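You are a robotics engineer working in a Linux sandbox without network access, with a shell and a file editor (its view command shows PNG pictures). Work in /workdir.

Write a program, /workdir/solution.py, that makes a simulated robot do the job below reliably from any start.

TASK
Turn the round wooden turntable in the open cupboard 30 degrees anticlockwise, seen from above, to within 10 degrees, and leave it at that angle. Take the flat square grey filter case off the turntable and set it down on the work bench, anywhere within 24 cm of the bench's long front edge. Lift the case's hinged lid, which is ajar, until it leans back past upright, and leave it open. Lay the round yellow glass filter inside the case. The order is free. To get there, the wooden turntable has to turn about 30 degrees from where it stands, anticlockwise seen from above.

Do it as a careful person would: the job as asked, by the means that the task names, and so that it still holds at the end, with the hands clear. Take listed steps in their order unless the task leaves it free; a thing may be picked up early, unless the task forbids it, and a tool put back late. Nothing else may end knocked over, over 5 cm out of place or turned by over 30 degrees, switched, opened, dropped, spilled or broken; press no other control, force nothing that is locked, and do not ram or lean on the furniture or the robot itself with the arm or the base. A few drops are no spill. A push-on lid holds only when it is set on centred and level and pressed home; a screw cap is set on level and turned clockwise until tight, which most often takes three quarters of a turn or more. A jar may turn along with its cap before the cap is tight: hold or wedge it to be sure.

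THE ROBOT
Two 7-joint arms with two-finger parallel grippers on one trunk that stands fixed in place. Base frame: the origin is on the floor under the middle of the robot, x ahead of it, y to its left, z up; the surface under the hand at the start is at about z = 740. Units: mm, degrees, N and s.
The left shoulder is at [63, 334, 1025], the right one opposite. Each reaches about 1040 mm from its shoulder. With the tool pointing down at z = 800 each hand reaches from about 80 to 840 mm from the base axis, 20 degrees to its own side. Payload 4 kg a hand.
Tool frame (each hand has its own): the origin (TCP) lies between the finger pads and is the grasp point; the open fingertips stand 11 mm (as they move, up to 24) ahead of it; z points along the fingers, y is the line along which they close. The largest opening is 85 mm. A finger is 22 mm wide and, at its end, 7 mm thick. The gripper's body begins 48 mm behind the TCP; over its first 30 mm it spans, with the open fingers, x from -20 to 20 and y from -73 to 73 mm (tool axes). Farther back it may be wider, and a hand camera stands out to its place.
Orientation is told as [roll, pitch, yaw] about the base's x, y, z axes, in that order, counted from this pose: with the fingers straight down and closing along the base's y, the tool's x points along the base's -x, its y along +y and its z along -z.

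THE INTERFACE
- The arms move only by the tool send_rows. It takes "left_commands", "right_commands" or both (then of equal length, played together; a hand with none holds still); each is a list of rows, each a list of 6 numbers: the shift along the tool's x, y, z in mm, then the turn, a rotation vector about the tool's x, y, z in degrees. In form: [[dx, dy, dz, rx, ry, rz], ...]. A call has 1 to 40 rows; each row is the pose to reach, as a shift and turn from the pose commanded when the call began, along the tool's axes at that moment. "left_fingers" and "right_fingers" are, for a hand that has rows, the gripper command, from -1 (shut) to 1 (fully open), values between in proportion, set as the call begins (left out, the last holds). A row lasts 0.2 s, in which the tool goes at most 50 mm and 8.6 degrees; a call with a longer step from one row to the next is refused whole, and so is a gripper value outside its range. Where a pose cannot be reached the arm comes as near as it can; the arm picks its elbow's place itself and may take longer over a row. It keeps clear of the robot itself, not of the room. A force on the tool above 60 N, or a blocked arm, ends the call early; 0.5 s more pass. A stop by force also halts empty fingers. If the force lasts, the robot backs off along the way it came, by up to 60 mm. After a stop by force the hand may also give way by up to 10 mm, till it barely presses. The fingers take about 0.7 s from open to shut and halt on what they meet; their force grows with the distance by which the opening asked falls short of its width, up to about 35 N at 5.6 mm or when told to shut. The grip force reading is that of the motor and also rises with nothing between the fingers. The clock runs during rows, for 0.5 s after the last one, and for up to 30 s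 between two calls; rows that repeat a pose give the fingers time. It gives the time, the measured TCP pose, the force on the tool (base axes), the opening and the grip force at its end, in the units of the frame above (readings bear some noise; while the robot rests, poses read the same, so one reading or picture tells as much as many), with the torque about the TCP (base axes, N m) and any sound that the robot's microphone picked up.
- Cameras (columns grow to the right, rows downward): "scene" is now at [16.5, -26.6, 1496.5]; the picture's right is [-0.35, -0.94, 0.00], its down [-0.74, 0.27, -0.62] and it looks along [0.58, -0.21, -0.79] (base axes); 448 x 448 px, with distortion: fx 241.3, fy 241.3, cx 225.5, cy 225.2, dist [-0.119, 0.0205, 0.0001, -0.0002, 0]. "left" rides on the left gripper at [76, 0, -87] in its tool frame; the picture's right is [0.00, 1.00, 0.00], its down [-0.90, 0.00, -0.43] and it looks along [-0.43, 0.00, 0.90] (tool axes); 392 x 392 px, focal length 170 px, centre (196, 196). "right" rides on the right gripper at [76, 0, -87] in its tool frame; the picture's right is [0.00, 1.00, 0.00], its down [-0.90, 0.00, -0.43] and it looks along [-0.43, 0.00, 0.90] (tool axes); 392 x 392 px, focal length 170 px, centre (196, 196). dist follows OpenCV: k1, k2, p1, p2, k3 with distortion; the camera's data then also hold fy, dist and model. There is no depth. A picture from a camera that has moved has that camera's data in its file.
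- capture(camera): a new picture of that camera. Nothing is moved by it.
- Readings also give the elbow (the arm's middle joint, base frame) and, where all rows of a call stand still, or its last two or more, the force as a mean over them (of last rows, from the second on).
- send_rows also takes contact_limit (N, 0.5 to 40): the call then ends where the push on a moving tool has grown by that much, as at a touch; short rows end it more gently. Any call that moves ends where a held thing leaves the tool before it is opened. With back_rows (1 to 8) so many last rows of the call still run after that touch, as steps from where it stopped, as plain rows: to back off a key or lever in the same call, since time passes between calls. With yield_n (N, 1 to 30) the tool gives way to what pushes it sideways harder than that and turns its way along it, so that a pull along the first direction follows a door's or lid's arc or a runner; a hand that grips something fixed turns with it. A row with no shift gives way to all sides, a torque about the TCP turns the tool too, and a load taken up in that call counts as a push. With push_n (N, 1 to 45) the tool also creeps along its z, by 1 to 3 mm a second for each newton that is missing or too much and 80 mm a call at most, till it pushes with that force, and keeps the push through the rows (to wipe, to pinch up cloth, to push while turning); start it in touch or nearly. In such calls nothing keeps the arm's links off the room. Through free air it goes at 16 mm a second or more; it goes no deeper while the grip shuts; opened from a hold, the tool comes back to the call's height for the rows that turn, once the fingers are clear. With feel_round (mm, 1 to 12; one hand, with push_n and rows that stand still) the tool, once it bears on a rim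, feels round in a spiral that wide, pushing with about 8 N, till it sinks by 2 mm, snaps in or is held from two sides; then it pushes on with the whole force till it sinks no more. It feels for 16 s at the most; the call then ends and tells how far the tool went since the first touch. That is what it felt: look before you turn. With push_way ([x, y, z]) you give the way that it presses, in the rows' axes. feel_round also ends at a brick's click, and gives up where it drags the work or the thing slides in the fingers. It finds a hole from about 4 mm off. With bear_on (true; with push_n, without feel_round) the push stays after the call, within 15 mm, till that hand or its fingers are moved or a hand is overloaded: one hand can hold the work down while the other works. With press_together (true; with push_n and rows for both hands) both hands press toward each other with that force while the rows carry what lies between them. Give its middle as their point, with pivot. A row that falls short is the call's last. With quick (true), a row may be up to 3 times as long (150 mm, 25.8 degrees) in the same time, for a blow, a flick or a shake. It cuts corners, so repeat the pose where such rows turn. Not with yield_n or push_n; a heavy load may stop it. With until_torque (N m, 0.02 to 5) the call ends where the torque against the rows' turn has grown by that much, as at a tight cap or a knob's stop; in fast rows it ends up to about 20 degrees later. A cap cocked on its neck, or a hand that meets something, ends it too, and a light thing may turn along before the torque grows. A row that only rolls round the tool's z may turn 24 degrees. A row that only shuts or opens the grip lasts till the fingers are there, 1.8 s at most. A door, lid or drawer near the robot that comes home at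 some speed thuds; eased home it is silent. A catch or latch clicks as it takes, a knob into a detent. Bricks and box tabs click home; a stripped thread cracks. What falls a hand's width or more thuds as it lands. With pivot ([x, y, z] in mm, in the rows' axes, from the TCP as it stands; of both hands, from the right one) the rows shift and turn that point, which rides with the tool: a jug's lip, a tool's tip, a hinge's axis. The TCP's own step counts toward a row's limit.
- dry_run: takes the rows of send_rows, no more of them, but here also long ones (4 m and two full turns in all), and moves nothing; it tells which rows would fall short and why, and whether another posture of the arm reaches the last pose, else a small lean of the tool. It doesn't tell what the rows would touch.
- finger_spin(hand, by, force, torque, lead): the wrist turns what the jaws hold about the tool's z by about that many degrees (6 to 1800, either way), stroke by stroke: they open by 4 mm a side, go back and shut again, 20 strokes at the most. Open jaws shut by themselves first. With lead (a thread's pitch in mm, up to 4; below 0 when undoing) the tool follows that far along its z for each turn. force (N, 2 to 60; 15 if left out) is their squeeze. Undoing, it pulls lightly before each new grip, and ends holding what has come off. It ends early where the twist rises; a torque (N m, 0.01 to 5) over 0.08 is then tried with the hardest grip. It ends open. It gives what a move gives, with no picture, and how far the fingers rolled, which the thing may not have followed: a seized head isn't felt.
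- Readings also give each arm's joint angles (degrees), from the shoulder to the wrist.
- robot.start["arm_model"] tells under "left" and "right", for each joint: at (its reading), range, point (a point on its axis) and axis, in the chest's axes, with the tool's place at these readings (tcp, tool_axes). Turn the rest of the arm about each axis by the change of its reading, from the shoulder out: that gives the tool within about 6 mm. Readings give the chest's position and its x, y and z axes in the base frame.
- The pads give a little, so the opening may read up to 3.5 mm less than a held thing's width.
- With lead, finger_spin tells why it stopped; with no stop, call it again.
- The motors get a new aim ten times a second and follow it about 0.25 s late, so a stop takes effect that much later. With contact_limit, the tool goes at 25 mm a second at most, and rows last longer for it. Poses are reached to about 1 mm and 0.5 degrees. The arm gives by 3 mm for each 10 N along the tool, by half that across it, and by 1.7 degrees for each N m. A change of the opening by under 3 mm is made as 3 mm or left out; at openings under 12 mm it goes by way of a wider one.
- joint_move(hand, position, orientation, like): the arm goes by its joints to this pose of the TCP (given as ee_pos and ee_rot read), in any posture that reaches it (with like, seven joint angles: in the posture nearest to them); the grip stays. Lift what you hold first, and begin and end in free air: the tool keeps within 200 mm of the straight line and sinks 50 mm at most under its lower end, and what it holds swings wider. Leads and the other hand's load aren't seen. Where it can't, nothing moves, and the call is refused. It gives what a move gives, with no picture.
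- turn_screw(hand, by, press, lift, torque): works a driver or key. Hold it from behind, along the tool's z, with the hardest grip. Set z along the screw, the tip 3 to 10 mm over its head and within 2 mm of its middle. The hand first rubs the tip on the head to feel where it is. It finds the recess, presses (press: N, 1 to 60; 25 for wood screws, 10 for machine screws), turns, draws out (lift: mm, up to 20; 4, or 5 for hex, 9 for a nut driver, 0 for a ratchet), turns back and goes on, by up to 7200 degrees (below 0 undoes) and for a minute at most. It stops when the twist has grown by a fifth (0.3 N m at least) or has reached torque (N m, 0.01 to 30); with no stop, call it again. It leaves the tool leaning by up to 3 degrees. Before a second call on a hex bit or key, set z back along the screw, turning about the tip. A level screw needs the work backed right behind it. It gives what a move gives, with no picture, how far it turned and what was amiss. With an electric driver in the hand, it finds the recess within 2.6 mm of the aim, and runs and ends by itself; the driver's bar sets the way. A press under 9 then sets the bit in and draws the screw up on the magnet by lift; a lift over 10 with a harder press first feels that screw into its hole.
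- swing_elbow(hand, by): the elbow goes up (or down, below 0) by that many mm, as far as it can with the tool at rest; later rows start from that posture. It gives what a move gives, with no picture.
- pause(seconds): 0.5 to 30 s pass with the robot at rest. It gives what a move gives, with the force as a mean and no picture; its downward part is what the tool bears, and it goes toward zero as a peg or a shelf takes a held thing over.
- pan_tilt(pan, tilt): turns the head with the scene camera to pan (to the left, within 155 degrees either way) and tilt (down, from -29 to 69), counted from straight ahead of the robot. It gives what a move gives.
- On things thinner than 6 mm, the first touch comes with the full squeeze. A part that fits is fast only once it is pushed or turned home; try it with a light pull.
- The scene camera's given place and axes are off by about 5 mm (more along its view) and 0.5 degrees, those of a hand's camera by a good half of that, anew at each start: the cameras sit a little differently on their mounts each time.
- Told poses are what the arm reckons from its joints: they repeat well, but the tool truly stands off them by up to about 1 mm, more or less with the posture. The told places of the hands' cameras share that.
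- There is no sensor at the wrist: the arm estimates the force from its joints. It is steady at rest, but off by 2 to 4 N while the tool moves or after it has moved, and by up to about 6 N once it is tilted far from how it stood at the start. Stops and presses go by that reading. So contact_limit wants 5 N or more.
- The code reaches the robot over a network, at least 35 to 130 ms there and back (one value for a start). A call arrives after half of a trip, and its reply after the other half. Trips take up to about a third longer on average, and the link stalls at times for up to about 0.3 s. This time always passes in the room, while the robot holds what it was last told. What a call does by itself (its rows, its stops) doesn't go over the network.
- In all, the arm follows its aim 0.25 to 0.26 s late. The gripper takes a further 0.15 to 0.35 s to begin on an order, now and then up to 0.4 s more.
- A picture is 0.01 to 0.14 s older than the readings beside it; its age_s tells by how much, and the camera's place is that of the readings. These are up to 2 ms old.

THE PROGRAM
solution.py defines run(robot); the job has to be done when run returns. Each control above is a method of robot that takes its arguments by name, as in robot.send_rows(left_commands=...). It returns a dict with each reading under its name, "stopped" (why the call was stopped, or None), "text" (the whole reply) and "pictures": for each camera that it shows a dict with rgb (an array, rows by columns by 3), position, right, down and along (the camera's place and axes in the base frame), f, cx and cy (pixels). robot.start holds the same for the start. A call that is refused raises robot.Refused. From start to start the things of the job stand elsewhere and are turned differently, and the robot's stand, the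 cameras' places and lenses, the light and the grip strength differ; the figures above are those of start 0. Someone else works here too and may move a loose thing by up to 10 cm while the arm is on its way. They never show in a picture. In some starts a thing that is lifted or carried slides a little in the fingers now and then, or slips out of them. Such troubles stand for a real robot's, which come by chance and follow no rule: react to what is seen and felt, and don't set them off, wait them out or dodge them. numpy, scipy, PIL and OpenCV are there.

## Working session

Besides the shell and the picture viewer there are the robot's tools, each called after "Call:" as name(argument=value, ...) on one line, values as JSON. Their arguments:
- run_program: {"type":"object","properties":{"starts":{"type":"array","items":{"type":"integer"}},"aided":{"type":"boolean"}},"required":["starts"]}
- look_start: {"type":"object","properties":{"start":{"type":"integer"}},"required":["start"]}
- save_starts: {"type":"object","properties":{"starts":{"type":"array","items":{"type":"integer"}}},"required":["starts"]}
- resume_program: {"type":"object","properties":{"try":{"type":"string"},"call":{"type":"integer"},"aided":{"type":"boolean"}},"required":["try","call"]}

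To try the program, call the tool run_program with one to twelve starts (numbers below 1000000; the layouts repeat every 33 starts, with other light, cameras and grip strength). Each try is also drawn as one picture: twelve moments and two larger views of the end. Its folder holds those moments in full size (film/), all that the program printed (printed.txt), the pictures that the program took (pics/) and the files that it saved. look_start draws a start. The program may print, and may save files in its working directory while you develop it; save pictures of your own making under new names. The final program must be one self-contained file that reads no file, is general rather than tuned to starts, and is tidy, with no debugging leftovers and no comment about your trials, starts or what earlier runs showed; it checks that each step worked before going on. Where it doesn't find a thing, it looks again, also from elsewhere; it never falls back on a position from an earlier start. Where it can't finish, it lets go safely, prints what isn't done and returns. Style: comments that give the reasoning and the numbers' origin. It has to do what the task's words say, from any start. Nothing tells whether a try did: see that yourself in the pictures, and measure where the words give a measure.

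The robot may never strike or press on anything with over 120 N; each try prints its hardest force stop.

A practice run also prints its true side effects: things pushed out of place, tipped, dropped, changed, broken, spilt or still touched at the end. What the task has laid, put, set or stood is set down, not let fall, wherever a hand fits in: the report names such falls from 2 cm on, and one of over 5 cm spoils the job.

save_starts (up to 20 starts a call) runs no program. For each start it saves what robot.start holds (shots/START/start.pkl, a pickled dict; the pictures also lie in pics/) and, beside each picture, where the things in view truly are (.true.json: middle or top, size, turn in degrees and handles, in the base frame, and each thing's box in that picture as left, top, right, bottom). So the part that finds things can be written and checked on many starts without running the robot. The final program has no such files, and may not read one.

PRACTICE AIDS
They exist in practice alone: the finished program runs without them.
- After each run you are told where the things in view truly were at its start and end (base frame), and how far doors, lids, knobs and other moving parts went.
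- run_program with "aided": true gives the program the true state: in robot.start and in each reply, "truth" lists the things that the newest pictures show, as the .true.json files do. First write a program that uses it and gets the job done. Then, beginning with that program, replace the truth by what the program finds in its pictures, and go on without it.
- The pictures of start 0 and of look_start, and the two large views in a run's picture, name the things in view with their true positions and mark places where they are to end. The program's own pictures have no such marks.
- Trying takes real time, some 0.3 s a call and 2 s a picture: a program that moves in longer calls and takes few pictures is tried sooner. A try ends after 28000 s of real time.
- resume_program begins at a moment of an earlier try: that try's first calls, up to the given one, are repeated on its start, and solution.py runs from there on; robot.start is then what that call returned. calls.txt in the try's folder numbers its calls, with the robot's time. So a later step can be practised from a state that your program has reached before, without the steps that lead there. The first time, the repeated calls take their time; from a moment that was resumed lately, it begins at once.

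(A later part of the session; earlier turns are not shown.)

```bash
cd /workdir && cat dev/src/10_geometry.py dev/src/20_vision.py dev/src/30_things.py
```

```text
"""Turn the turntable, bring the filter case to the bench, open it, lay the yellow filter in.

The right arm does all the work and the left one stands aside. Where things are comes from
the pictures; the constants are the sizes of things and of the hand. Units: mm, degrees, N.
"""

import itertools
from contextlib import contextmanager, suppress
from dataclasses import dataclass, replace
from operator import itemgetter

import cv2
import numpy as np
from scipy import ndimage
from scipy.spatial.transform import Rotation

# ---------------------------------------------------------------------------------------
# What the task asks
# ---------------------------------------------------------------------------------------

TURN_GOAL = 30.0
TURN_SLACK = 4.0        # well inside the 10 degrees allowed
STRIP_DEPTH = 240.0     # the case has to stand this near to the bench's front edge
LID_GOAL = 118.0        # leaves room for the hand over the tray; the hinge stops at 125
LID_ENOUGH = 105.0      # clearly past upright

# ---------------------------------------------------------------------------------------
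# Sizes, as measured on the things and on the hand
# ---------------------------------------------------------------------------------------

BENCH_Z = 740.0
TABLE_RADIUS, TABLE_THICK = 165.0, 20.0
TABLE_OVER_BENCH = 243.0            # height of the turntable's top on the cupboard's shelf
TRAY_HALF, TRAY_HIGH, WALL = 47.0, 14.0, 3.0
HINGE = np.array([-48.0, 0.0, 15.0])    # in the case's frame, see Case
LID_LONG = 95.0
LID_AJAR, LID_DOWN = 25.0, 2.6      # down, it rests on its catch
TAB_WIDE = 23.0                     # the tab stands 8 mm out from the middle of the lid's free edge
FILTER_RADIUS, FILTER_THICK = 31.5, 7.0
GLASS_RADIUS = 27.0
PAD_HALF = 11.0                     # half the width of a finger
FULL_GAP = 85.0

X, Y, UP = np.eye(3)
TOOL_DOWN = np.diag([-1.0, 1.0, -1.0])  # the tool's axes at roll = pitch = yaw = 0


class Trouble(Exception):
    """A step did not work; the text says what was seen or felt."""


class NoRoom(Trouble):
    """A move was not begun, since it would come too near to something."""

    def __str__(self):
        return "there is no free way for the arm"


# ---------------------------------------------------------------------------------------
# Geometry
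# ---------------------------------------------------------------------------------------

def norm(v):
    return np.linalg.norm(v, axis=-1)


def unit(v):
    v = np.asarray(v, float)
    return v / np.maximum(norm(v), 1e-9)[..., None]


def wrap(angle, period=360.0):
    return (angle + period / 2) % period - period / 2


def heading(azimuth):
    a = np.radians(azimuth)
    return np.stack([np.cos(a), np.sin(a), np.zeros_like(a)], axis=-1)


def azimuth_of(v):
    return float(np.degrees(np.arctan2(v[1], v[0])))


def spin(rotation_vector):
    return Rotation.from_rotvec(rotation_vector, degrees=True).as_matrix()


def spin_vector(matrix):
    return Rotation.from_matrix(matrix).as_rotvec(degrees=True)


@dataclass(frozen=True)
class Pose:
    """A frame: its origin p and its axes as the columns of R."""
    p: np.ndarray
    R: np.ndarray

    def __matmul__(self, other):
        return Pose(self.p + self.R @ other.p, self.R @ other.R)

    def inverse(self):
        return Pose(-self.R.T @ self.p, self.R.T)

    def place(self, points):
        return np.asarray(points, float) @ self.R.T + self.p

    def local(self, points):
        return (points - self.p) @ self.R

    def shifted(self, by):
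        return Pose(self.p + by, self.R)

    def backed(self, distance, ceiling=np.inf):
        """Moved back along its own z, though to no greater height than the ceiling."""
        return Pose(np.minimum(self.p - distance * self.R[:, 2], [np.inf, np.inf, ceiling]), self.R)

    def turned(self, rotation_vector, about):
        turn = spin(rotation_vector)
        return Pose(about + turn @ (self.p - about), turn @ self.R)


def upright(p, azimuth):
    return Pose(np.asarray(p, float), spin(azimuth * UP))


def pointing(p, azimuth, dip, roll=0.0):
    """The tool with its fingers toward an azimuth, dipping; at roll 0 the camera is on top."""
    return Pose(np.asarray(p, float),
                spin(azimuth * UP) @ spin((dip - 270.0) * Y) @ spin((roll + 180.0) * UP))


def subdivided(poses, step, turn_step):
    """The poses after the first, with straight moves between them cut into short ones."""
    fine = []
    for a, b in zip(poses, poses[1:]):
        turn = spin_vector(b.R @ a.R.T)
        count = int(np.ceil(max(norm(b.p - a.p) / step, norm(turn) / turn_step, 1)))
        fine += [Pose(a.p + s * (b.p - a.p), spin(s * turn) @ a.R)
                 for s in np.arange(1, count + 1) / count]
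    return fine


def arc(pose, axis, about, angle):
    """Poses on a circle about an axis; chords of 3 degrees stay within 0.1 mm of it."""
    count = int(np.ceil(max(abs(angle) / 3.0, 1)))
    return [pose.turned(axis * angle * k / count, about) for k in range(1, count + 1)]


def tip_lead(gap):
    """How far the fingertips stand ahead of the TCP: they swing on links 57 mm long."""
    return np.sqrt(57.15 ** 2 - (gap / 2 - 4.9) ** 2) - 32.5


@dataclass(frozen=True)
class Case:
    """The filter case. Its frame: middle of the underside, x from the hinge to the tab."""
    pose: Pose
    lid: float

    @property
    def facing(self):
        return azimuth_of(self.pose.R[:, 0])

    @property
    def upturned(self):
        return self.pose.R[2, 2] < 0

    @property
    def lid_pose(self):
        """The lid's frame: middle of the hinge, x along the lid, z out of its labelled face."""
        return self.pose @ Pose(HINGE, spin(-self.lid * Y))


def lying_case(place, facing, lid):
    """The case as it lies on a place; with no lid angle, upside down on its lid."""
    if lid is not None:
        return Case(upright(place, facing), lid)
    lid_pose = upright(place, facing) @ Pose(HINGE * X + WALL * UP, spin(180 * X))
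    return Case(lid_pose @ Pose(HINGE, spin(-LID_DOWN * Y)).inverse(), LID_DOWN)


# ---------------------------------------------------------------------------------------
# Pictures, and fitting outlines to them
# ---------------------------------------------------------------------------------------

def blurred(image, sigma):
    return cv2.GaussianBlur(image, (0, 0), sigma)


class View:
    """A picture with its camera, which stands as told unless a better pose is given."""

    def __init__(self, picture, pose=None):
        self.rgb = np.asarray(picture["rgb"], np.float32)
        axes = np.column_stack([picture["right"], picture["down"], picture["along"]])
        self.pose = pose or Pose(np.array(picture["position"], float), spin(spin_vector(axes)))
        self.focal = np.array([picture["f"], picture.get("fy", picture["f"])])
        self.centre = np.array([picture["cx"], picture["cy"]]) - 0.5    # counted from pixel middles
        self.bend = picture.get("dist", (0.0, 0.0))[:2]
        # The colour gradient's structure tensor. Dividing by the contrast round about lets
        # a faint clean edge count nearly as much as a strong one, and wood grain less.
        level = blurred(self.rgb, 0.6)
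        du, dv = (cv2.Sobel(level, cv2.CV_32F, a, 1 - a, scale=1 / 8) for a in (1, 0))
        tensor = np.stack([du * du, du * dv, dv * dv], axis=-1).mean(axis=2)
        usual = blurred(np.sqrt(tensor[..., 0] + tensor[..., 2]) + 0.02 * level.mean(axis=2), 4.0) + 0.8
        self.tensor = tensor / usual[..., None] ** 2
        # About 0 on grey and black things, 0.2 on the bench and 0.5 on the turntable.
        self.warmth = (level[..., 0] - level[..., 2]) / (level[..., 0] + level[..., 2] + 20)

    def project(self, points):
        inside = self.pose.local(points)
        flat = inside[..., :2] / np.maximum(inside[..., 2:], 1e-3)
        r2 = np.minimum((flat ** 2).sum(axis=-1, keepdims=True), 3.0)
        return self.centre + self.focal * flat * (1 + self.bend[0] * r2 + self.bend[1] * r2 ** 2)

    def covers(self, points):
        pixels = self.project(points)
        return ((pixels > 1) & (pixels < len(self.rgb) - 2)).all(axis=-1)

    def sample(self, image, points):
        """An image's values where a 2-D array of points shows; 0 outside the picture."""
        pixels = np.clip(self.project(points), -9, 9999).astype(np.float32)
        return cv2.remap(image, pixels, None, cv2.INTER_LINEAR)

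    def edge_strength(self, points, directions, blur=0.0):
        """How well the picture has an edge at each point that runs in the given direction."""
        du, dv = np.moveaxis(unit(self.project(points + directions) - self.project(points)), -1, 0)
        uu, uv, vv = np.moveaxis(self.sample(blurred(self.tensor, blur) if blur else self.tensor, points), -1, 0)
        along = np.maximum(uu * du * du + 2 * uv * du * dv + vv * dv * dv, 0)
        return np.sqrt(np.maximum(uu + vv - along, 0)) - np.sqrt(along)


def maximise(score, start, spread, rounds=14, crowd=150):
    """Climb a score of many parameter sets at once by the cross-entropy method."""
    random = np.random.default_rng(0)
    best, shape = np.array(start, float), np.diag(np.square(spread))
    for _ in range(rounds):
        trials = random.multivariate_normal(best, shape, crowd)
        trials[0] = best
        elite = trials[np.argsort(score(trials))[-crowd // 10:]]
        shape = 0.3 * shape + 0.7 * (elite - best).T @ (elite - best) / len(elite)
        best = elite.mean(axis=0)
    return best, float(score(best[None])[0])


def strokes(corners, spacing):
    """Points along a chain of straight lines, each with its direction: shape (n, 2, 3)."""
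    corners = np.asarray(corners, float)
    rows = []
    for a, b in zip(corners, corners[1:]):
        count = max(int(round(norm(b - a) / spacing)), 1)
        rows += [(a + (b - a) * (k + 0.5) / count, unit(b - a)) for k in range(count)]
    return np.array(rows)


def oblong(x0, x1, half_width, z, spacing):
    return strokes([(x0, -half_width, z), (x1, -half_width, z), (x1, half_width, z),
                    (x0, half_width, z), (x0, -half_width, z)], spacing)


def grid(xs, ys, z):
    x, y = np.meshgrid(xs, ys, indexing="ij")
    return np.stack([x, y, np.full(x.shape, float(z))], axis=-1)


# ---------------------------------------------------------------------------------------
# Finding things
# ---------------------------------------------------------------------------------------

def camera_mount(view, tool):
    """The hand camera's pose in the tool's frame, from where it sees the open pads.

    The told place is some millimetres out, which is more than the fingers have to spare
    beside the tray's wall. Also gives how well the pads' outline fitted.
    """
    tip, root, half = tip_lead(FULL_GAP), tip_lead(FULL_GAP) - 35.4, 10.4   # as the pads show
    outline = []
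    for side in (-1, 1):
        face, rubber, back = side * (FULL_GAP / 2 + np.array([0, 1.9, 7.3]))
        outline += [strokes([(half, rubber, tip), (half, rubber, root)], 2.5),
                    strokes([(half, back, tip), (half, back, root)], 2.5),
                    strokes([(half, face, tip), (-half, face, tip), (-half, face, root)], 2.5),
                    strokes([(half, face, tip), (half, back, tip)], 1.2),
                    strokes([(half, rubber, root), (half, back, root)], 1.0)]
    outline = np.concatenate(outline)
    seen = view.pose.inverse() @ tool
    points, directions = seen.place(outline[:, 0]), outline[:, 1] @ tool.R.T

    def score(x, blur=0.0):     # x: shift along the camera's axes, roll about its view
        moved = points @ spin(x[:, 3:] * UP).transpose(0, 2, 1) + x[:, None, :3]
        return view.edge_strength(view.pose.place(moved), directions, blur).mean(axis=1)

    rough, _ = maximise(lambda x: score(x, 1.5), np.zeros(4), [4, 4, 4, 0.1], rounds=8, crowd=1000)
    x, fit = maximise(score, rough, [0.6, 0.6, 0.6, 0.3])
    return (Pose(x[:3], spin(x[3] * UP)) @ seen).inverse(), fit


def hidden(points, eye, low, high):
    """Which points a box hides from the eye; all in the box's frame."""
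    toward = eye - points + 1e-9
    a, b = (np.add(low, 0.2) - points) / toward, (np.subtract(high, 0.2) - points) / toward
    return np.maximum(np.minimum(a, b).max(axis=-1), 0) < np.maximum(a, b).min(axis=-1)


def case_outline(case, view, spacing):
    """The case's edges that a view shows.

    Gives points with directions (in the tray's or the lid's frame), which of them belong to
    the lid, and their shares of the outline's length in the picture. The sizes are those
    that show in pictures: the rim is too thin for two edges and counts as one.
    """
    outer, rim, front, top, under = 46.8, 45.2, 94.3, 1.75, -1.25
    tray = np.r_[oblong(-rim, rim, rim, TRAY_HIGH, spacing), oblong(-outer, outer, outer, 0, spacing)]
    label = oblong(30.0, 61.3, 34.4, top, spacing)
    tab = strokes([(front, -11.5, top), (102, -11.5, top), (102, 11.5, top), (front, 11.5, top)], spacing)
    outline = np.r_[tray, oblong(-0.5, front, outer, top, spacing),
                    oblong(-0.5, front, outer, under, spacing), label, tab]
    on_lid = np.arange(len(outline)) >= len(tray)
    blocks = [(case.lid_pose, (-0.5, -outer, under), (front, outer, top)),
              (case.pose, (-outer, -outer, 0), (outer, outer, WALL))]
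    blocks += [(case.pose @ upright([0, 0, 0], side), (rim, -outer, 0), (outer, outer, TRAY_HIGH))
               for side in (0, 90, 180, 270)]
    (points,), (directions,) = place_outline(outline, on_lid, case, np.zeros((1, 7)))
    shown = ~np.any([hidden(frame.local(points), frame.local(view.pose.p), *corners)
                     for frame, *corners in blocks], axis=0)
    outline, on_lid, points, directions = outline[shown], on_lid[shown], points[shown], directions[shown]
    # Edges that fall on each other in the picture, as those of a lid seen edge-on, count once.
    pixels = view.project(points) @ [1, 1j]
    pieces = spacing * (view.project(points + directions) @ [1, 1j] - pixels) + 1e-6
    apart = (pixels[:, None] - pixels) / pieces         # along and across each piece, in its lengths
    overlap = np.maximum(1 - np.abs(apart.real), 0) * np.exp(-(apart.imag * np.abs(pieces) / 1.7) ** 2)
    pictured = view.covers(points)                      # up to 40 % may lie outside the picture
    length = pictured * np.abs(pieces) / overlap.sum(axis=1)
    return outline, on_lid, length / (length.sum() + 1e-6) * min(pictured.mean() / 0.6, 1)


def place_outline(outline, on_lid, case, changes):
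    """An outline in the base frame for many changes of the case (shift, turn, lid angle)."""
    tray = spin(changes[:, 3:6]) @ case.pose.R
    lid = tray @ spin(-(case.lid + changes[:, 6:]) * Y)
    flat = outline.reshape(-1, 3)
    both = np.where(np.repeat(on_lid, 2)[:, None], flat @ lid.transpose(0, 2, 1), flat @ tray.transpose(0, 2, 1))
    origin = (case.pose.p + changes[:, :3])[:, None] + on_lid[:, None] * (tray @ HINGE)[:, None]
    return both[:, ::2] + origin, both[:, 1::2]


def fit_case(view, case, reach=3.0):
    """The case's pose near a guess (some `reach` mm and degrees off), and how well it fits."""
    spread = reach * np.array([1, 1, 0, 0, 0, 1, not case.upturned]) + 1e-6     # it stays on its ground
    for blur, spacing, share in ((1.2, 7.0, 1.0), (0.0, 3.5, 0.3)):
        outline, on_lid, weight = case_outline(case, view, spacing)

        def score(changes, cap=np.inf):
            strength = view.edge_strength(*place_outline(outline, on_lid, case, changes), blur)
            return np.minimum(strength, cap) @ weight

        x, _ = maximise(score, np.zeros(7), share * spread, rounds=12, crowd=200)
        fit = score(x[None], cap=1.0)[0]    # a few strong edges must not make up for missing ones
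        case = Case(Pose(case.pose.p + x[:3], spin(x[3:6]) @ case.pose.R), case.lid + x[6])
    return case, fit


def search_case(view, places, lids, expected=None):
    """The best fit of the case as expected, or lying at one of the places and facing any way."""
    middle, guesses = places.mean(axis=0), []
    shifts = (places - middle)[:, None]
    wood = max(np.percentile(view.sample(view.warmth, places[None]), 70), 0.1)
    grey = np.clip(3 - 3.5 * view.warmth / wood, 0, 1)
    border = oblong(-38, 38, 38, 0, 25)[:, 0]       # clear of the edges, and of a filter in the tray

    def greyness(case, shifts):
        points = np.r_[case.pose.place(border + WALL * UP), case.lid_pose.place(border + TRAY_HALF * X)]
        return view.sample(grey, points + shifts).mean(axis=1)

    for facing, lid in itertools.product(range(0, 360, 8), lids):
        case = lying_case(middle, facing, lid)
        outline, on_lid, weight = case_outline(case, view, 20.0)
        points, directions = place_outline(outline, on_lid, case, np.zeros((1, 7)))
        score = (np.minimum(view.edge_strength(points + shifts, directions, 1.2), 1.0) @ weight
                 + 0.4 * greyness(case, shifts))
        guesses.append((lying_case(places[score.argmax()], facing, lid), score.max()))
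    guesses = [case for case, _ in sorted(guesses, key=itemgetter(1))[-8:]] + [expected]
    found = []
    for case, fit in (fit_case(view, guess, 4.0) for guess in guesses if guess):
        possible = norm((places - case.pose.p)[:, :2]).min() < 12 and -5 < case.lid < 130
        # Edges round bare wood are no case, however well they fit.
        found.append((case, possible * fit * min(1, 0.4 + greyness(case, np.zeros((1, 1, 3)))[0])))
    return max(found, key=itemgetter(1))


def fit_turntable(view, guess, reach):
    """The middle of the turntable's top near a guess, and how well its outline fits."""
    around, rounding = np.arange(0, 360, 3.0), 2.0
    core = guess + (TABLE_RADIUS - rounding) * heading(around) - TABLE_THICK / 2 * UP
    directions = heading(around + 90)
    # The outline is where lines of sight graze the rounded rim: on top behind, below in front.
    outward = unit(np.cross(core - view.pose.p, directions))
    rim = core + rounding * outward + (TABLE_THICK / 2 - rounding) * np.sign(outward) * UP

    def score(x, blur=0.0):
        points = rim + np.c_[x, 0 * x[:, 0]][:, None]
        within, without = (view.sample(view.warmth, points + out * heading(around)) for out in (-8, 8))
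        return (view.edge_strength(points, directions, blur) + 3 * np.minimum(within - without, 0.25)).mean(axis=1)

    rough, _ = maximise(lambda x: score(x, 1.0), [0, 0], [reach, reach], rounds=6, crowd=1000)
    x, fit = maximise(score, rough, [1.5, 1.5], rounds=8)
    return guess + [*x, 0], fit


def find_turntable(view):
    """The turntable anywhere at its height: a disc of its size, warmer in colour than all else."""
    places = grid(np.arange(400, 1300, 10), np.arange(-800, 800, 10), BENCH_Z + TABLE_OVER_BENCH)
    wood = np.clip(view.sample(view.warmth, places) - 0.35, 0, 0.15)
    disc = cv2.getStructuringElement(cv2.MORPH_ELLIPSE, (33, 33)).astype(np.float32)
    return fit_turntable(view, places.reshape(-1, 3)[cv2.filter2D(wood, -1, disc).argmax()], 35)


def grain_direction(view, top, case=None):
    """The azimuth in which the turntable's grain runs, which tells how far it has turned."""
    steps = np.arange(-150.0, 150.0, 1.5)
    places = top + grid(steps, steps, 0)
    wood = np.log(view.sample(view.rgb[..., :2].sum(axis=2), places) + 20)
    bare = norm(places - top) < 140
    for frame, half, high in ((case.pose, 55, 20), (case.lid_pose @ upright([48, 0, 0], 0), 60, 5)) if case else ():
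        bare &= ~hidden(frame.local(places), frame.local(view.pose.p), (-half, -half, -5), (half, half, high))
    streaks = np.clip(wood - blurred(wood, 5), -0.1, 0.1)[bare]
    # Summed along the right direction the streaks add up; along any other they cancel.
    azimuths = np.arange(0, 180, 0.5)
    across = (places - top)[bare] @ heading(azimuths + 90).T
    power = [(np.bincount(((row + 150) / 2).astype(int), streaks) ** 2).sum() for row in across.T]
    power = ndimage.gaussian_filter1d(power, 1.5, mode="wrap")
    return azimuths[power.argmax()], power.max() / np.median(power)
```

```bash
cd /workdir && cat dev/src/35_bench.py dev/src/40_room.py dev/src/50_arm.py; cat dev/mkresume.py dev/src/x_watch.py dev/src/x_dbg.py dev/src/x_drop.py dev/build.sh dev/ed.py
```

```text
def find_filter(view, near, reach):
    """Where the filter lies within reach of a place, at that place's height.

    Also gives the match, up to 1, with a yellow disc that has nothing yellow round it.
    """
    cell = max(1.0, reach / 150)
    steps, span = np.arange(-reach - 40, reach + 40, cell), np.arange(-(38 // cell), 38 // cell + 1) * cell
    places = near + grid(steps, steps, 0)
    _, green, blue = np.moveaxis(blurred(view.rgb, 0.8), -1, 0)
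    yellow = (green - blue) / (green + blue + 10)       # bench 0.1 to 0.2, glass over 0.5
    yellow = view.sample(np.clip((yellow - 0.25) / 0.15, 0, 1), places)
    radius = norm(grid(span, span, 0))
    glass, round_it = radius < GLASS_RADIUS, (radius >= GLASS_RADIUS) & (radius < 38)
    match = cv2.filter2D(yellow, -1, glass / glass.sum() - round_it / round_it.sum())
    return places.reshape(-1, 3)[blurred(match, 2).argmax()], float(match.max())


def find_bench_edge(view):
    """The x of the bench's front edge: the farthest line across the front with dark beyond it.

    The floor may be as light as the bench, but the robot's dark base lies behind at least an
    eighth of the edge. So the edge scores over 1, and joints between planks under 0.1.
    """
    xs = np.arange(100.0, 420.0, 2.0)
    places, light = grid(xs, np.arange(-300, 300, 5), BENCH_Z), np.log(view.rgb.mean(axis=2) + 5)
    drop = view.sample(light, places + 4 * X) - view.sample(light, places - 4 * X)
    line = view.edge_strength(places, Y).mean(axis=1) * np.percentile(drop, 88, axis=1)
    peaks = xs[(line > 0.3) & (line == ndimage.maximum_filter1d(line, 7))]
    return peaks[-1] if len(peaks) else None


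def bare_bench(view, places):
    """Which places have the bench's wood behind them; shadows on it keep its hue."""
    front = grid(np.arange(260, 500, 10), np.arange(-500, 500, 10), BENCH_Z)
    front = front[view.covers(front)][None]     # most of this is bare, so it tells the wood's colour
    warm, light = blurred(view.warmth, 0.8), blurred(view.rgb.mean(axis=2), 1.0)
    wood = ((warm > 0.4 * np.median(view.sample(warm, front)))
            & (light > 0.3 * np.median(view.sample(light, front))))
    # Shiny things mirror the wood in streaks; shrinking the wood by 3 pixels wipes those out.
    return view.sample(ndimage.binary_erosion(wood, iterations=3).astype(np.float32), places) > 0.5


# ---------------------------------------------------------------------------------------
# The room, as distances to what the arm must not touch
# ---------------------------------------------------------------------------------------

def box(pose, low, high):
    """A solid as a function: the distance of points from a box, negative inside."""
    middle, half = (np.add(high, low)) / 2, np.subtract(high, low) / 2

    def distance(points):
        over = np.abs(pose.local(points) - middle) - half
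        return norm(np.maximum(over, 0)) + np.minimum(over.max(axis=-1), 0)
    return distance


def drum(top, radius, height):
    def distance(points):
        out = norm(points[..., :2] - top[:2]) - radius
        over = np.abs(points[..., 2] - top[2] + height / 2) - height / 2
        return np.hypot(np.maximum(out, 0), np.maximum(over, 0)) + np.minimum(np.maximum(out, over), 0)
    return distance


def rod(a, b, radius):
    def distance(points):
        along = np.clip((points - a) @ (b - a) / ((b - a) @ (b - a)), 0, 1)
        return norm(points - a - along[..., None] * (b - a)) - radius
    return distance


def cupboard_solids(frame):
    """The cupboard round the middle of the turntable's top, x pointing into it."""
    door = frame @ upright([-125, -155, 0], 218)
    return [box(frame, (-140, 175, -243), (300, 700, 250)),     # the shut left half
            box(frame, (-140, -210, -243), (300, -145, 250)),   # right side
            box(frame, (-150, -220, 205), (300, 700, 250)),     # top
            box(frame, (-80, -220, 250), (300, 700, 500)),      # what stands on it
            box(frame, (-95, -210, -243), (300, 700, -33)),     # shelf and what is under it
            box(frame, (-140, -210, -243), (300, 700, -190)),   # sill
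            box(frame, (-185, 225, -170), (-140, 255, -20)),    # handle of the shut door
            box(door, (0, -15, -243), (370, 60, 225))]          # the open door


def case_solids(case):
    return [box(case.pose, (-TRAY_HALF, -TRAY_HALF, 0), (TRAY_HALF, TRAY_HALF, TRAY_HIGH)),
            box(case.lid_pose, (0, -TRAY_HALF, -2), (LID_LONG + 8, TRAY_HALF, 2))]


def clutter_solid(views, low, high, filter_place):
    """What else stands on the bench: all space between two corners that no view sees through."""
    cell = 8.0
    cells = np.stack(np.meshgrid(*map(np.arange, low, high, [cell] * 3), indexing="ij"), axis=-1)
    free = np.any([bare_bench(view, cells.reshape(len(cells), -1, 3)) for view in views], axis=0)
    free = free.reshape(cells.shape[:3]) | (norm((cells - filter_place)[..., :2]) < FILTER_RADIUS + 12)
    # Nothing floats, though a lens overhangs its foot by up to two cells.
    free |= ndimage.minimum_filter(np.logical_or.accumulate(free, axis=2), size=(5, 5, 1))
    field = ndimage.distance_transform_edt(free, sampling=cell)

    def distance(points):
        within = np.clip(points, low, high)
        index = np.moveaxis((within - low) / cell, -1, 0)
        return np.hypot(ndimage.map_coordinates(field, index, order=1, mode="nearest"),
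                        norm(points - within)) - cell / 2
    return distance


class Room(dict):
    """Lists of solids by name."""

    def distance(self, points, names=None):
        nearest = np.full(points.shape[:-1], 1e3)
        for name in self if names is None else names:
            for solid in self.get(name, ()):
                nearest = np.minimum(nearest, solid(points))
        return nearest

    @contextmanager
    def without(self, name):
        """For plans in which that thing will be elsewhere or in the hand."""
        solids = self.pop(name)
        try:
            yield
        finally:
            self[name] = solids


# ---------------------------------------------------------------------------------------
# The arm
# ---------------------------------------------------------------------------------------

class Kinematics:
    """An arm's joints from robot.start["arm_model"]; works on many postures at once."""

    def __init__(self, start, side):
        model = start["arm_model"][side]
        chest = Pose(np.array(start["chest position"]), np.array(start["chest axes"]).T)
        self.zero = np.array(model["at"])
        self.low, self.high = np.array(model["range"]).T
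        self.points = chest.place(model["point"])
        self.axes = unit(model["axis"]) @ chest.R.T
        self.tool = chest @ Pose(np.array(model["tcp"]), np.array(model["tool_axes"]).T)

    def forward(self, q):
        """TCP places, tool axes, joint places and joint axes for postures q."""
        R, shift = np.tile(np.eye(3), (len(q), 1, 1)), np.zeros((len(q), 3))
        joints, axes = [], []
        for point, axis, angle in zip(self.points, self.axes, (q - self.zero).T):
            joints.append(R @ point + shift)
            axes.append(R @ axis)
            R = R @ spin(angle[:, None] * axis)
            shift = joints[-1] - R @ point
        return R @ self.tool.p + shift, R @ self.tool.R, np.stack(joints, 1), np.stack(axes, 1)

    def toward(self, q, pose, rounds):
        """Move postures to a pose with the least joint motion, as the arm does in rows.

        Also gives what is left of the miss (mm; 1 mrad counts as 1 mm) and the Jacobian's
        least singular value, which is small where the joints would have to whip round.
        """
        for _ in range(rounds):
            p, R, joints, axes = self.forward(q)
            miss = np.c_[(pose.p - p) / 1000, np.radians(spin_vector(pose.R @ R.transpose(0, 2, 1)))]
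            Jt = np.concatenate([np.cross(axes, (p[:, None] - joints) / 1000), axes], axis=2)
            JJt = Jt.transpose(0, 2, 1) @ Jt
            step = np.degrees(Jt @ np.linalg.solve(JJt + 1e-5 * np.eye(6), miss[..., None]))[..., 0]
            step /= np.maximum(1, np.abs(step).max(axis=1, keepdims=True) / 25)
            q = np.clip(q + step, self.low, self.high)
        return q, 1000 * norm(miss), np.sqrt(np.abs(np.linalg.eigvalsh(JJt)[:, 0]))


def finger_balls(gap):
    """Balls (x, y, z, radius in the tool's frame) that cover the two fingers."""
    return np.array([[0, side * (gap / 2 + out), tip_lead(gap) - back, radius]
                     for side in (-1, 1) for out, back, radius in ((3, 11, 13), (10, 42, 17))])


# The rest of the hand: knuckles, palm, motor box, camera, the wrist's sensor bar, wrist.
HAND_BALLS = np.array([[0, 46, -62, 25], [0, -46, -62, 25], [0, 0, -85, 38], [-38, 0, -101, 24],
                       [79, 0, -100, 24], [55, 22, -152, 27], [55, -22, -152, 27]]
                      + [[0, 0, z, 47] for z in (-140, -185, -230, -275, -320)], float)
LINK_RADIUS = 52.0
NO_LOAD = np.zeros((0, 4))
# A posture high over the bench with the wrist nearly straight, so that the forearm twists freely.
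RAISED = np.array([0, 8, 0, 130, 0, 15, 0], float)


@dataclass
class Plan:
    """A way for the tool, the posture and opening to begin it with, and the room to spare."""
    way: list
    posture: np.ndarray
    gap: float
    spare: float


class Arm:
    """One arm: readings, plans that keep clear of the room, and moves."""

    def __init__(self, robot, side, room):
        self.robot, self.side, self.room = robot, side, room
        self.kinematics = Kinematics(robot.start, side)
        self.reading = robot.start
        self.random = np.random.default_rng(0)

    @property
    def pose(self):
        turn = Rotation.from_euler("xyz", self.reading[self.side + "_ee_rot"], degrees=True)
        return Pose(np.array(self.reading[self.side + "_ee_pos"], float), turn.as_matrix() @ TOOL_DOWN)

    @property
    def posture(self):
        return np.array(self.reading[self.side + "_joint angles"], float)

    @property
    def gap(self):
        return self.reading[self.side + "_finger_gap"]

    def solids(self):
        """This arm as an obstacle for the other one."""
        p, _, joints, _ = self.kinematics.forward(self.posture[None])
        chain = [*joints[0, [0, 1, 3, 5]], p[0]]
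        return [rod(a, b, 90) for a, b in zip(chain, chain[1:])]

    # ----- planning

    def clearance(self, q, gap, touching=(), load=NO_LOAD):
        """Least distance of arm, hand and load from the room; fingers may be at `touching`."""
        p, R, joints, _ = self.kinematics.forward(q)

        def distance(balls, names=None):
            centres = balls[:, :3] @ R.transpose(0, 2, 1) + p[:, None]
            return (self.room.distance(centres, names) - balls[:, 3]).min(axis=1)

        shoulder, elbow, wrist = joints[:, 1], joints[:, 3], joints[:, 5]
        links = np.stack([shoulder + s * (elbow - shoulder) for s in (0.6, 0.8, 1.0)]
                         + [elbow + s * (wrist - elbow) for s in (0.2, 0.4, 0.6, 0.8)], axis=1)
        return np.min([self.room.distance(links).min(axis=1) - LINK_RADIUS,
                       distance(HAND_BALLS),
                       distance(np.r_[finger_balls(gap), load], set(self.room) - set(touching))],
                      axis=0)

    def forecast(self, q, way, gap, touching, load):
        """Those of some postures from which rows can follow a way, with their room and comfort."""
        kin, first = self.kinematics, q
        spare, comfort = np.full(len(q), 1e3), np.zeros(len(q))
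        poses = [way[0]] + subdivided(way, 25, 8)
        for pose in poses:
            if not len(q):
                break
            q, miss, agility = kin.toward(q, pose, 3)
            # The real joints stray a few degrees from this forecast, hence the 6 degrees.
            to_stop = np.minimum(q - kin.low, kin.high - q).min(axis=1) - 6
            freedom = np.minimum(2 * to_stop, 600 * (agility - 0.04))
            spare = np.min([spare, self.clearance(q, gap, touching, load), freedom], axis=0)
            # With the wrist straight, small turns of the tool swing the whole arm.
            comfort += np.minimum(np.minimum(freedom, 1.5 * np.abs(q[:, 5])), 60) / len(poses)
            keep = (miss < 3) & (spare > 0)
            q, first, spare, comfort = q[keep], first[keep], spare[keep], comfort[keep]
        return first, spare, comfort

    def can_follow(self, way, touching, load):
        """Whether rows can follow a way from the present posture."""
        return len(self.forecast(self.posture[None], [self.pose, *way], self.gap, touching, load)[0]) > 0

    def try_way(self, way, gap, touching, load):
        """The plan with the best posture for a way; None if there is none."""
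        kin = self.kinematics
        q = np.r_[self.posture + self.random.normal(0, 25, (60, 7)) * np.linspace(0, 1, 60)[:, None],
                  self.random.uniform(0.8 * kin.low, 0.8 * kin.high, (180, 7))]
        q = kin.toward(q, way[0], 25)[0]
        # The shoulder bent the other way gives the same shapes of the arm, after a long swing.
        q, spare, comfort = self.forecast(q[q[:, 1] > 0], way, gap, touching, load)
        if not len(q):
            return None
        # Room counts most; then a high elbow and a short trip from the present posture.
        elbow = kin.forward(q)[2][:, 3, 2]
        best = np.argmax(np.minimum(spare, 30) + 0.3 * comfort + 0.03 * elbow - 0.06 * norm(q - self.posture))
        return Plan(way, q[best], gap, float(spare[best]))

    def plan(self, ways, gap, touching=(), load=NO_LOAD, enough=15.0):
        """The first of some ways that has enough room, else the roomiest; None if none will do."""
        best = None
        for way in ways:
            plan = self.try_way(way, gap, touching, load)
            if plan and (best is None or plan.spare > best.spare):
                best = plan
                if best.spare >= enough:
                    break
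        return best

    def route(self, here, goal, straight):
        """Postures that lead from one posture to another through free air, by a detour if need be."""
        kin, ends = self.kinematics, np.array([here, goal])
        (end_places, end_axes, _, _), end_room = kin.forward(ends), self.clearance(ends, self.gap)
        share = np.linspace(0, 1, 16)[:, None]
        for spread in straight * [0, 6] + [12, 20, 20, 30, 30, 30, 45, 45, 45, 45, 70, 70]:
            count = 120 if spread else 1
            vias = here + np.sort(self.random.random((count, 2, 1)), axis=1) * (goal - here)
            vias += self.random.normal(0, spread, (count, 1, 7)) + self.random.normal(0, spread / 2, vias.shape)
            stops = np.concatenate([np.tile(here, (count, 1, 1)), np.clip(vias, kin.low + 6, kin.high - 6),
                                    np.tile(goal, (count, 1, 1))], axis=1)
            q = (stops[:, :-1, None] + share * np.diff(stops, axis=1)[:, :, None]).reshape(-1, 7)
            p, R, _, _ = kin.forward(q)
            # 30 mm of room is wanted, less only near an end that has less itself.
            wanted = np.minimum((end_room - 4 + 0.15 * norm(p[:, None] - end_places)).min(axis=1), 30)
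            # joint_move may refuse a leg that tips the fingers upward.
            downward = R[:, 2, 2] < max(end_axes[0, 2, 2], 0) + 0.08
            free = (downward & (self.clearance(q, self.gap) >= wanted)).reshape(count, -1).all(axis=1)
            if free.any():
                # The shortest for the tool, which also should tip as little as it can.
                track = np.c_[p, 300 * R[:, 2]].reshape(count, -1, 6)
                length = np.where(free, norm(np.diff(track, axis=1)).sum(axis=1), np.inf)
                return list(stops[length.argmin(), 1:]) if spread else [goal]
        if here is RAISED or goal is RAISED:
            raise NoRoom
        return self.route(here, RAISED, straight) + self.route(RAISED, goal, straight)

    # ----- moving

    def travel(self, plan):
        """Go through free air to the beginning of a plan, with the plan's opening."""
        if plan is None:
            raise NoRoom
        if abs(self.gap - plan.gap) > 1.5:
            self.grip(plan.gap)
        for straight in (True, False, False, False):    # after a leg that failed, go another way
            stops, postures = self.route(self.posture, plan.posture, straight), []
            for a, b in zip([self.posture] + stops, stops):
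                # Legs of 50 degrees keep the real way close to the one that was checked.
                postures += list(np.linspace(a, b, int(np.abs(b - a).max() / 50) + 2)[1:])
            places, axes, _, _ = self.kinematics.forward(np.array(postures))
            if all(map(self.joint_move, [*map(Pose, places[:-1], axes), plan.way[0]], postures)):
                return
        raise NoRoom

    def joint_move(self, pose, like):
        """One leg by the joints; False if it is refused or ends in quite another posture."""
        turn = pose.R @ TOOL_DOWN
        yaw = azimuth_of(turn[:, 0])
        rest = spin(-yaw * UP) @ turn   # taken apart by hand, so that a level tool is no special case
        angles = [*np.degrees([np.arctan2(-rest[1, 2], rest[1, 1]), np.arctan2(-rest[2, 0], rest[0, 0])]), yaw]
        try:
            self.reading = self.robot.joint_move(hand=self.side, position=pose.p.tolist(),
                                                 orientation=[float(a) for a in angles], like=like.tolist())
        except self.robot.Refused:
            return False
        if self.reading["stopped"]:
            raise Trouble(self.reading["stopped"])
        return np.abs(self.posture - like).max() < 25

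    def feel(self, way, step=25.0, turn_step=6.0, gap=None, **options):
        """Follow a way in rows; gives the reason if the arm stopped on it, else None."""
        poses = subdivided([self.pose, *way], step, turn_step)
        if gap is not None:
            options[self.side + "_fingers"] = float(min(2 * gap / FULL_GAP - 1, 1))
        for first in range(0, len(poses), 40):
            steps = [self.pose.inverse() @ pose for pose in poses[first:first + 40]]
            options[self.side + "_commands"] = [np.r_[s.p, spin_vector(s.R)].tolist() for s in steps]
            self.reading = self.robot.send_rows(**options)
            if self.reading["stopped"]:
                return self.reading["stopped"]
        return None

    def follow(self, way, **options):
        """Follow a way to its end, or raise Trouble."""
        stopped = self.feel(way, **options)
        if stopped or norm(self.pose.p - way[-1].p) > 8:
            raise Trouble(stopped or "the arm fell short of its aim")

    def grip(self, gap):
        self.feel([self.pose], gap=gap)

    def holds(self, width):
        """Whether the shut fingers have a thing of this width between them; the pads give 3.5 mm."""
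        return max(width - 4, 1) < self.gap < width + 4

    def expect_grip(self, width, what):
        if not self.holds(width):
            raise Trouble(f"the opening reads {self.gap} mm, which is not {what}")

    def lower(self, pose):
        """Let a load down to a pose by feel; gives how far above it the load came to rest."""
        for _ in range(3):      # the first touch may be that of a drooping edge
            self.feel([pose.shifted(-5 * UP)], step=4, contact_limit=5)
            if self.pose.p[2] - pose.p[2] < 3 or self.gap < 1:
                break
        return self.pose.p[2] - pose.p[2]

    def withdraw(self, gap, distance, ceiling=np.inf):
        """Let go and back out along the fingers, which is how they came in."""
        self.grip(gap)
        self.feel([self.pose.backed(distance * k / 5, ceiling) for k in range(1, 6)])


"""mkresume.py RUN LAYOUT x y [extra.py]: solution.py that goes on from the end of a QUICK injection run."""
import sys,subprocess,base64,zlib; sys.path.insert(0,'dev')
from common import *
run,n=sys.argv[1],int(sys.argv[2]); R=list(records(run)); j=offline_job(n)
st=j.robot.start; st={k:v for k,v in st.items() if k!='truth'}; st['pictures']={k:st['pictures'][k] for k in ('left','right')}
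for p in st['pictures'].values(): p['rgb']=cv2.imencode('.jpg',np.asarray(p['rgb'],np.uint8),[1,92])[1].tobytes()
import re; g=float(re.search(r'grain_direction (\S+)',open(f'runs/{run}/log.txt').read())[1])
blob=base64.b64encode(zlib.compress(pickle.dumps(dict(st=st,mount=[m.tolist() for m in R[-1]['mount']],top=j.top.tolist(),F=j.filter.tolist(),g=g,at=list(map(float,sys.argv[3:5]))))))
subprocess.run('dev/build.sh dbg',shell=True)
open('solution.py','a').write(f'''
import pickle,zlib,base64
_B=pickle.loads(zlib.decompress(base64.b64decode({blob!r})))
for _p in _B['st']['pictures'].values(): _p['rgb']=cv2.imdecode(np.frombuffer(_p['rgb'],np.uint8),1)
_K=Kinematics.__init__
Kinematics.__init__=lambda s,start,side:_K(s,start if 'arm_model' in start else _B['st'],side)
def _survey(j):
    print('arm_model' in j.robot.start)
    j.mount=Pose(*map(np.array,_B['mount'])); top=np.array(_B['top']); j.note_table(top); j.edge=top[0]-720; j.note_filter(np.array(_B['F']))
    j.room['idle arm']=j.idle_arm.solids(); j.first_grain,j.turned=_B['g'],30
    j.room['clutter']=[clutter_solid([View(p) for p in _B['st']['pictures'].values()],np.array([j.edge+15,-500,744]),np.array([top[0]-160,450,890]),j.filter)]
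    j.note_case(Case(upright([*_B['at'],740],165),25)); j.fallen=True
Job.survey=_survey
'''+(open(sys.argv[5]).read() if len(sys.argv)>5 else ''))

_w=Arm.withdraw
def _withdraw(self,gap,distance,**k):
    if gap!=TAB_GAP or not self.holds(TAB_WIDE): return _w(self,gap,distance,**k)
    def show(t):
        d=self.robot.capture(camera='scene'); print(t,self.pose.p,self.gap,self.reading['right_wrist_force'],[(x.get('centre'),x.get('tilt'),x.get('now')) for x in d.get('truth',[]) if 'filter case' in x['name'] and 'centre' in x])
    self.robot.pan_tilt(pan=-35,tilt=62); show('stood')
    self.robot.pause(seconds=2); show('2s')
    P=self.pose; self.feel([P.shifted(20*UP)]); self.robot.pause(seconds=3); show('lifted')
    self.feel([P],step=5,contact_limit=8); show('back')
    self.grip(gap); show('open'); self.robot.pause(seconds=2); show('2s')
    self.feel([self.pose.backed(distance)]); show('out'); raise SystemError
Arm.withdraw=_withdraw

_run = run
def run(robot):
    import contextlib,traceback,pickle,time,sys,io
    np.set_printoptions(precision=1,suppress=True,linewidth=200)
    G=globals(); data=[]; K={}; S={}; t0=time.process_time(); out=sys.stdout; notes=[]
    def tr(d):
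        for t in d.get('truth',[]): K[t['name']+('_top' if 'top' in t else '')]=t
    tr(robot.start)
    def fmt(x):
        if isinstance(x,Case): return f'Case({x.pose.p} f{x.facing:.1f} l{x.lid:.1f})'
        if isinstance(x,Pose): return f'Pose({x.p})'
        if isinstance(x,Plan): return f'Plan({x.way[0].p} z{x.way[0].R[:,2]} q{x.posture.round()} sp{x.spare:.0f})'
        if isinstance(x,tuple): return ' '.join(map(fmt,x))
        if isinstance(x,(float,np.floating)): return f'{x:.2f}'
        return str(x)[:150]
    def trace(owner,name,extra=None):
        f=owner[name] if isinstance(owner,dict) else getattr(owner,name)
        def g(*a,**k):
            r=f(*a,**k); print(f'  [{time.process_time()-t0:.0f}]',name,fmt(r),extra(*a,**k) if extra else ''); return r
        owner.__setitem__(name,g) if isinstance(owner,dict) else setattr(owner,name,g)
    for n in ('camera_mount','search_case','fit_turntable','grain_direction','find_filter','find_bench_edge'): trace(G,n)
    st=lambda a,*_,**k:f"t{a.reading['clock']} {a.pose.p} gap {a.gap} F{a.reading[a.side+'_wrist_force']} q{a.posture.round()} {a.reading.get('sound','')}"
    trace(Arm,'plan'); trace(Arm,'travel',st); trace(Arm,'feel',st); trace(Arm,'lower')
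    for n in ('confirm_case','handy_angle','plan_carrying'): trace(Job,n)
    trace(Job,'look_at_table',lambda j,*a,**k:f'turned {j.turned:.1f}')
    init=Job.__init__
    def init2(j,r): init(j,r); S['job']=j
    Job.__init__=init2
    class R:
        def __getattr__(s,n): return getattr(robot,n)
        def joint_move(s,**k):
            a=S['job'].arm; t=a.reading['clock']
            try: d=robot.joint_move(**k)
            except robot.Refused as e:
                print('  [] JM REFUSED',np.round(k['position']),'from',a.posture.round(),'like',np.round(k['like'])); raise
            q=np.array(d['right_joint angles']); print('  [] JM',np.round(k['position']),'like',np.round(k['like']),'off',(q-k['like']).round(),'dt',round(d['clock']-t,1),'FAR' if np.abs(q-k['like']).max()>15 else '')
            return d
        def capture(s,camera):
            d=robot.capture(camera=camera); tr(d); j=S['job']
            tag='/'.join(f.name for f in traceback.extract_stack()[-5:-1] if f.name!='g')
            data.append(dict(tag=tag,cam=camera,pic=d['pictures'][camera],truth=dict(K),p=j.arm.pose.p,R=j.arm.pose.R,gap=j.arm.gap,mount=j.mount and (j.mount.p,j.mount.R)))
            g=lambda n,*k:[K[n].get(a) for a in k] if n in K else ''
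            print('PIC',len(data)-1,tag,g('wooden turntable','centre','now'),g('grey filter case','centre','yaw','tilt'),g('grey filter case lid','now'),g('yellow filter','centre','tilt'))
            return d
    with open('log.txt','w') as f, contextlib.redirect_stdout(f):
        try: _run(R())
        except Exception: traceback.print_exc(file=f)
    pickle.dump(data,open('data.pkl','wb'))
    print(''.join(l for l in open('log.txt') if not l.startswith(('  [','PIC')))[-1500:])

_run2 = run
def run(robot):
    seed=int(np.asarray(robot.start['pictures']['scene']['rgb']).sum()); k=int(np.random.default_rng(seed).integers(ROWS[0],ROWS[1])); S={}
    feel=Arm.feel
    def feel2(self,way,step=25.0,**o):
        if step==20 and self.holds(WALL) and not S:
            S['x']=1; P=subdivided([self.pose,*way],step,6.0)
            r=feel(self,P[:k],step=21)
            if r: return r
            print('INJECT row',k,self.pose.p)
            feel(self,P[k:k+3],step=21,gap=8); feel(self,[self.pose],gap=0)
            return 'injected loss'
        return feel(self,way,step,**o)
    Arm.feel=feel2
    if QUICK:
        fc=Job.find_case
        def fc2(j):
            if S: 
                j.arm.travel(j.arm.plan([[pointing([j.edge+300,-450,1100],0,60)]],85)); next(j.head_views()); raise SystemError
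            fc(j)
        Job.find_case=fc2
        import traceback; traceback.print_exc=lambda **k:None
    _run2(robot)
#!/bin/bash
cd /workdir; cat dev/src/[0-9]*.py > solution.py; [ "$1" = dbg ] && cat dev/src/x_dbg.py >> solution.py; python dev/lint.py && wc -l solution.py
def sub(f,*pairs):
    s=open('/workdir/dev/src/'+f).read()
    for a,b in pairs:
        assert s.count(a)==1,(f,a,s.count(a))
        s=s.replace(a,b)
    open('/workdir/dev/src/'+f,'w').write(s)
def cut(f,a,b,new):
    s=open('/workdir/dev/src/'+f).read(); i=s.index(a); j=s.index(b,i+1) if b else len(s)
    open('/workdir/dev/src/'+f,'w').write(s[:i]+new+s[j:])
```

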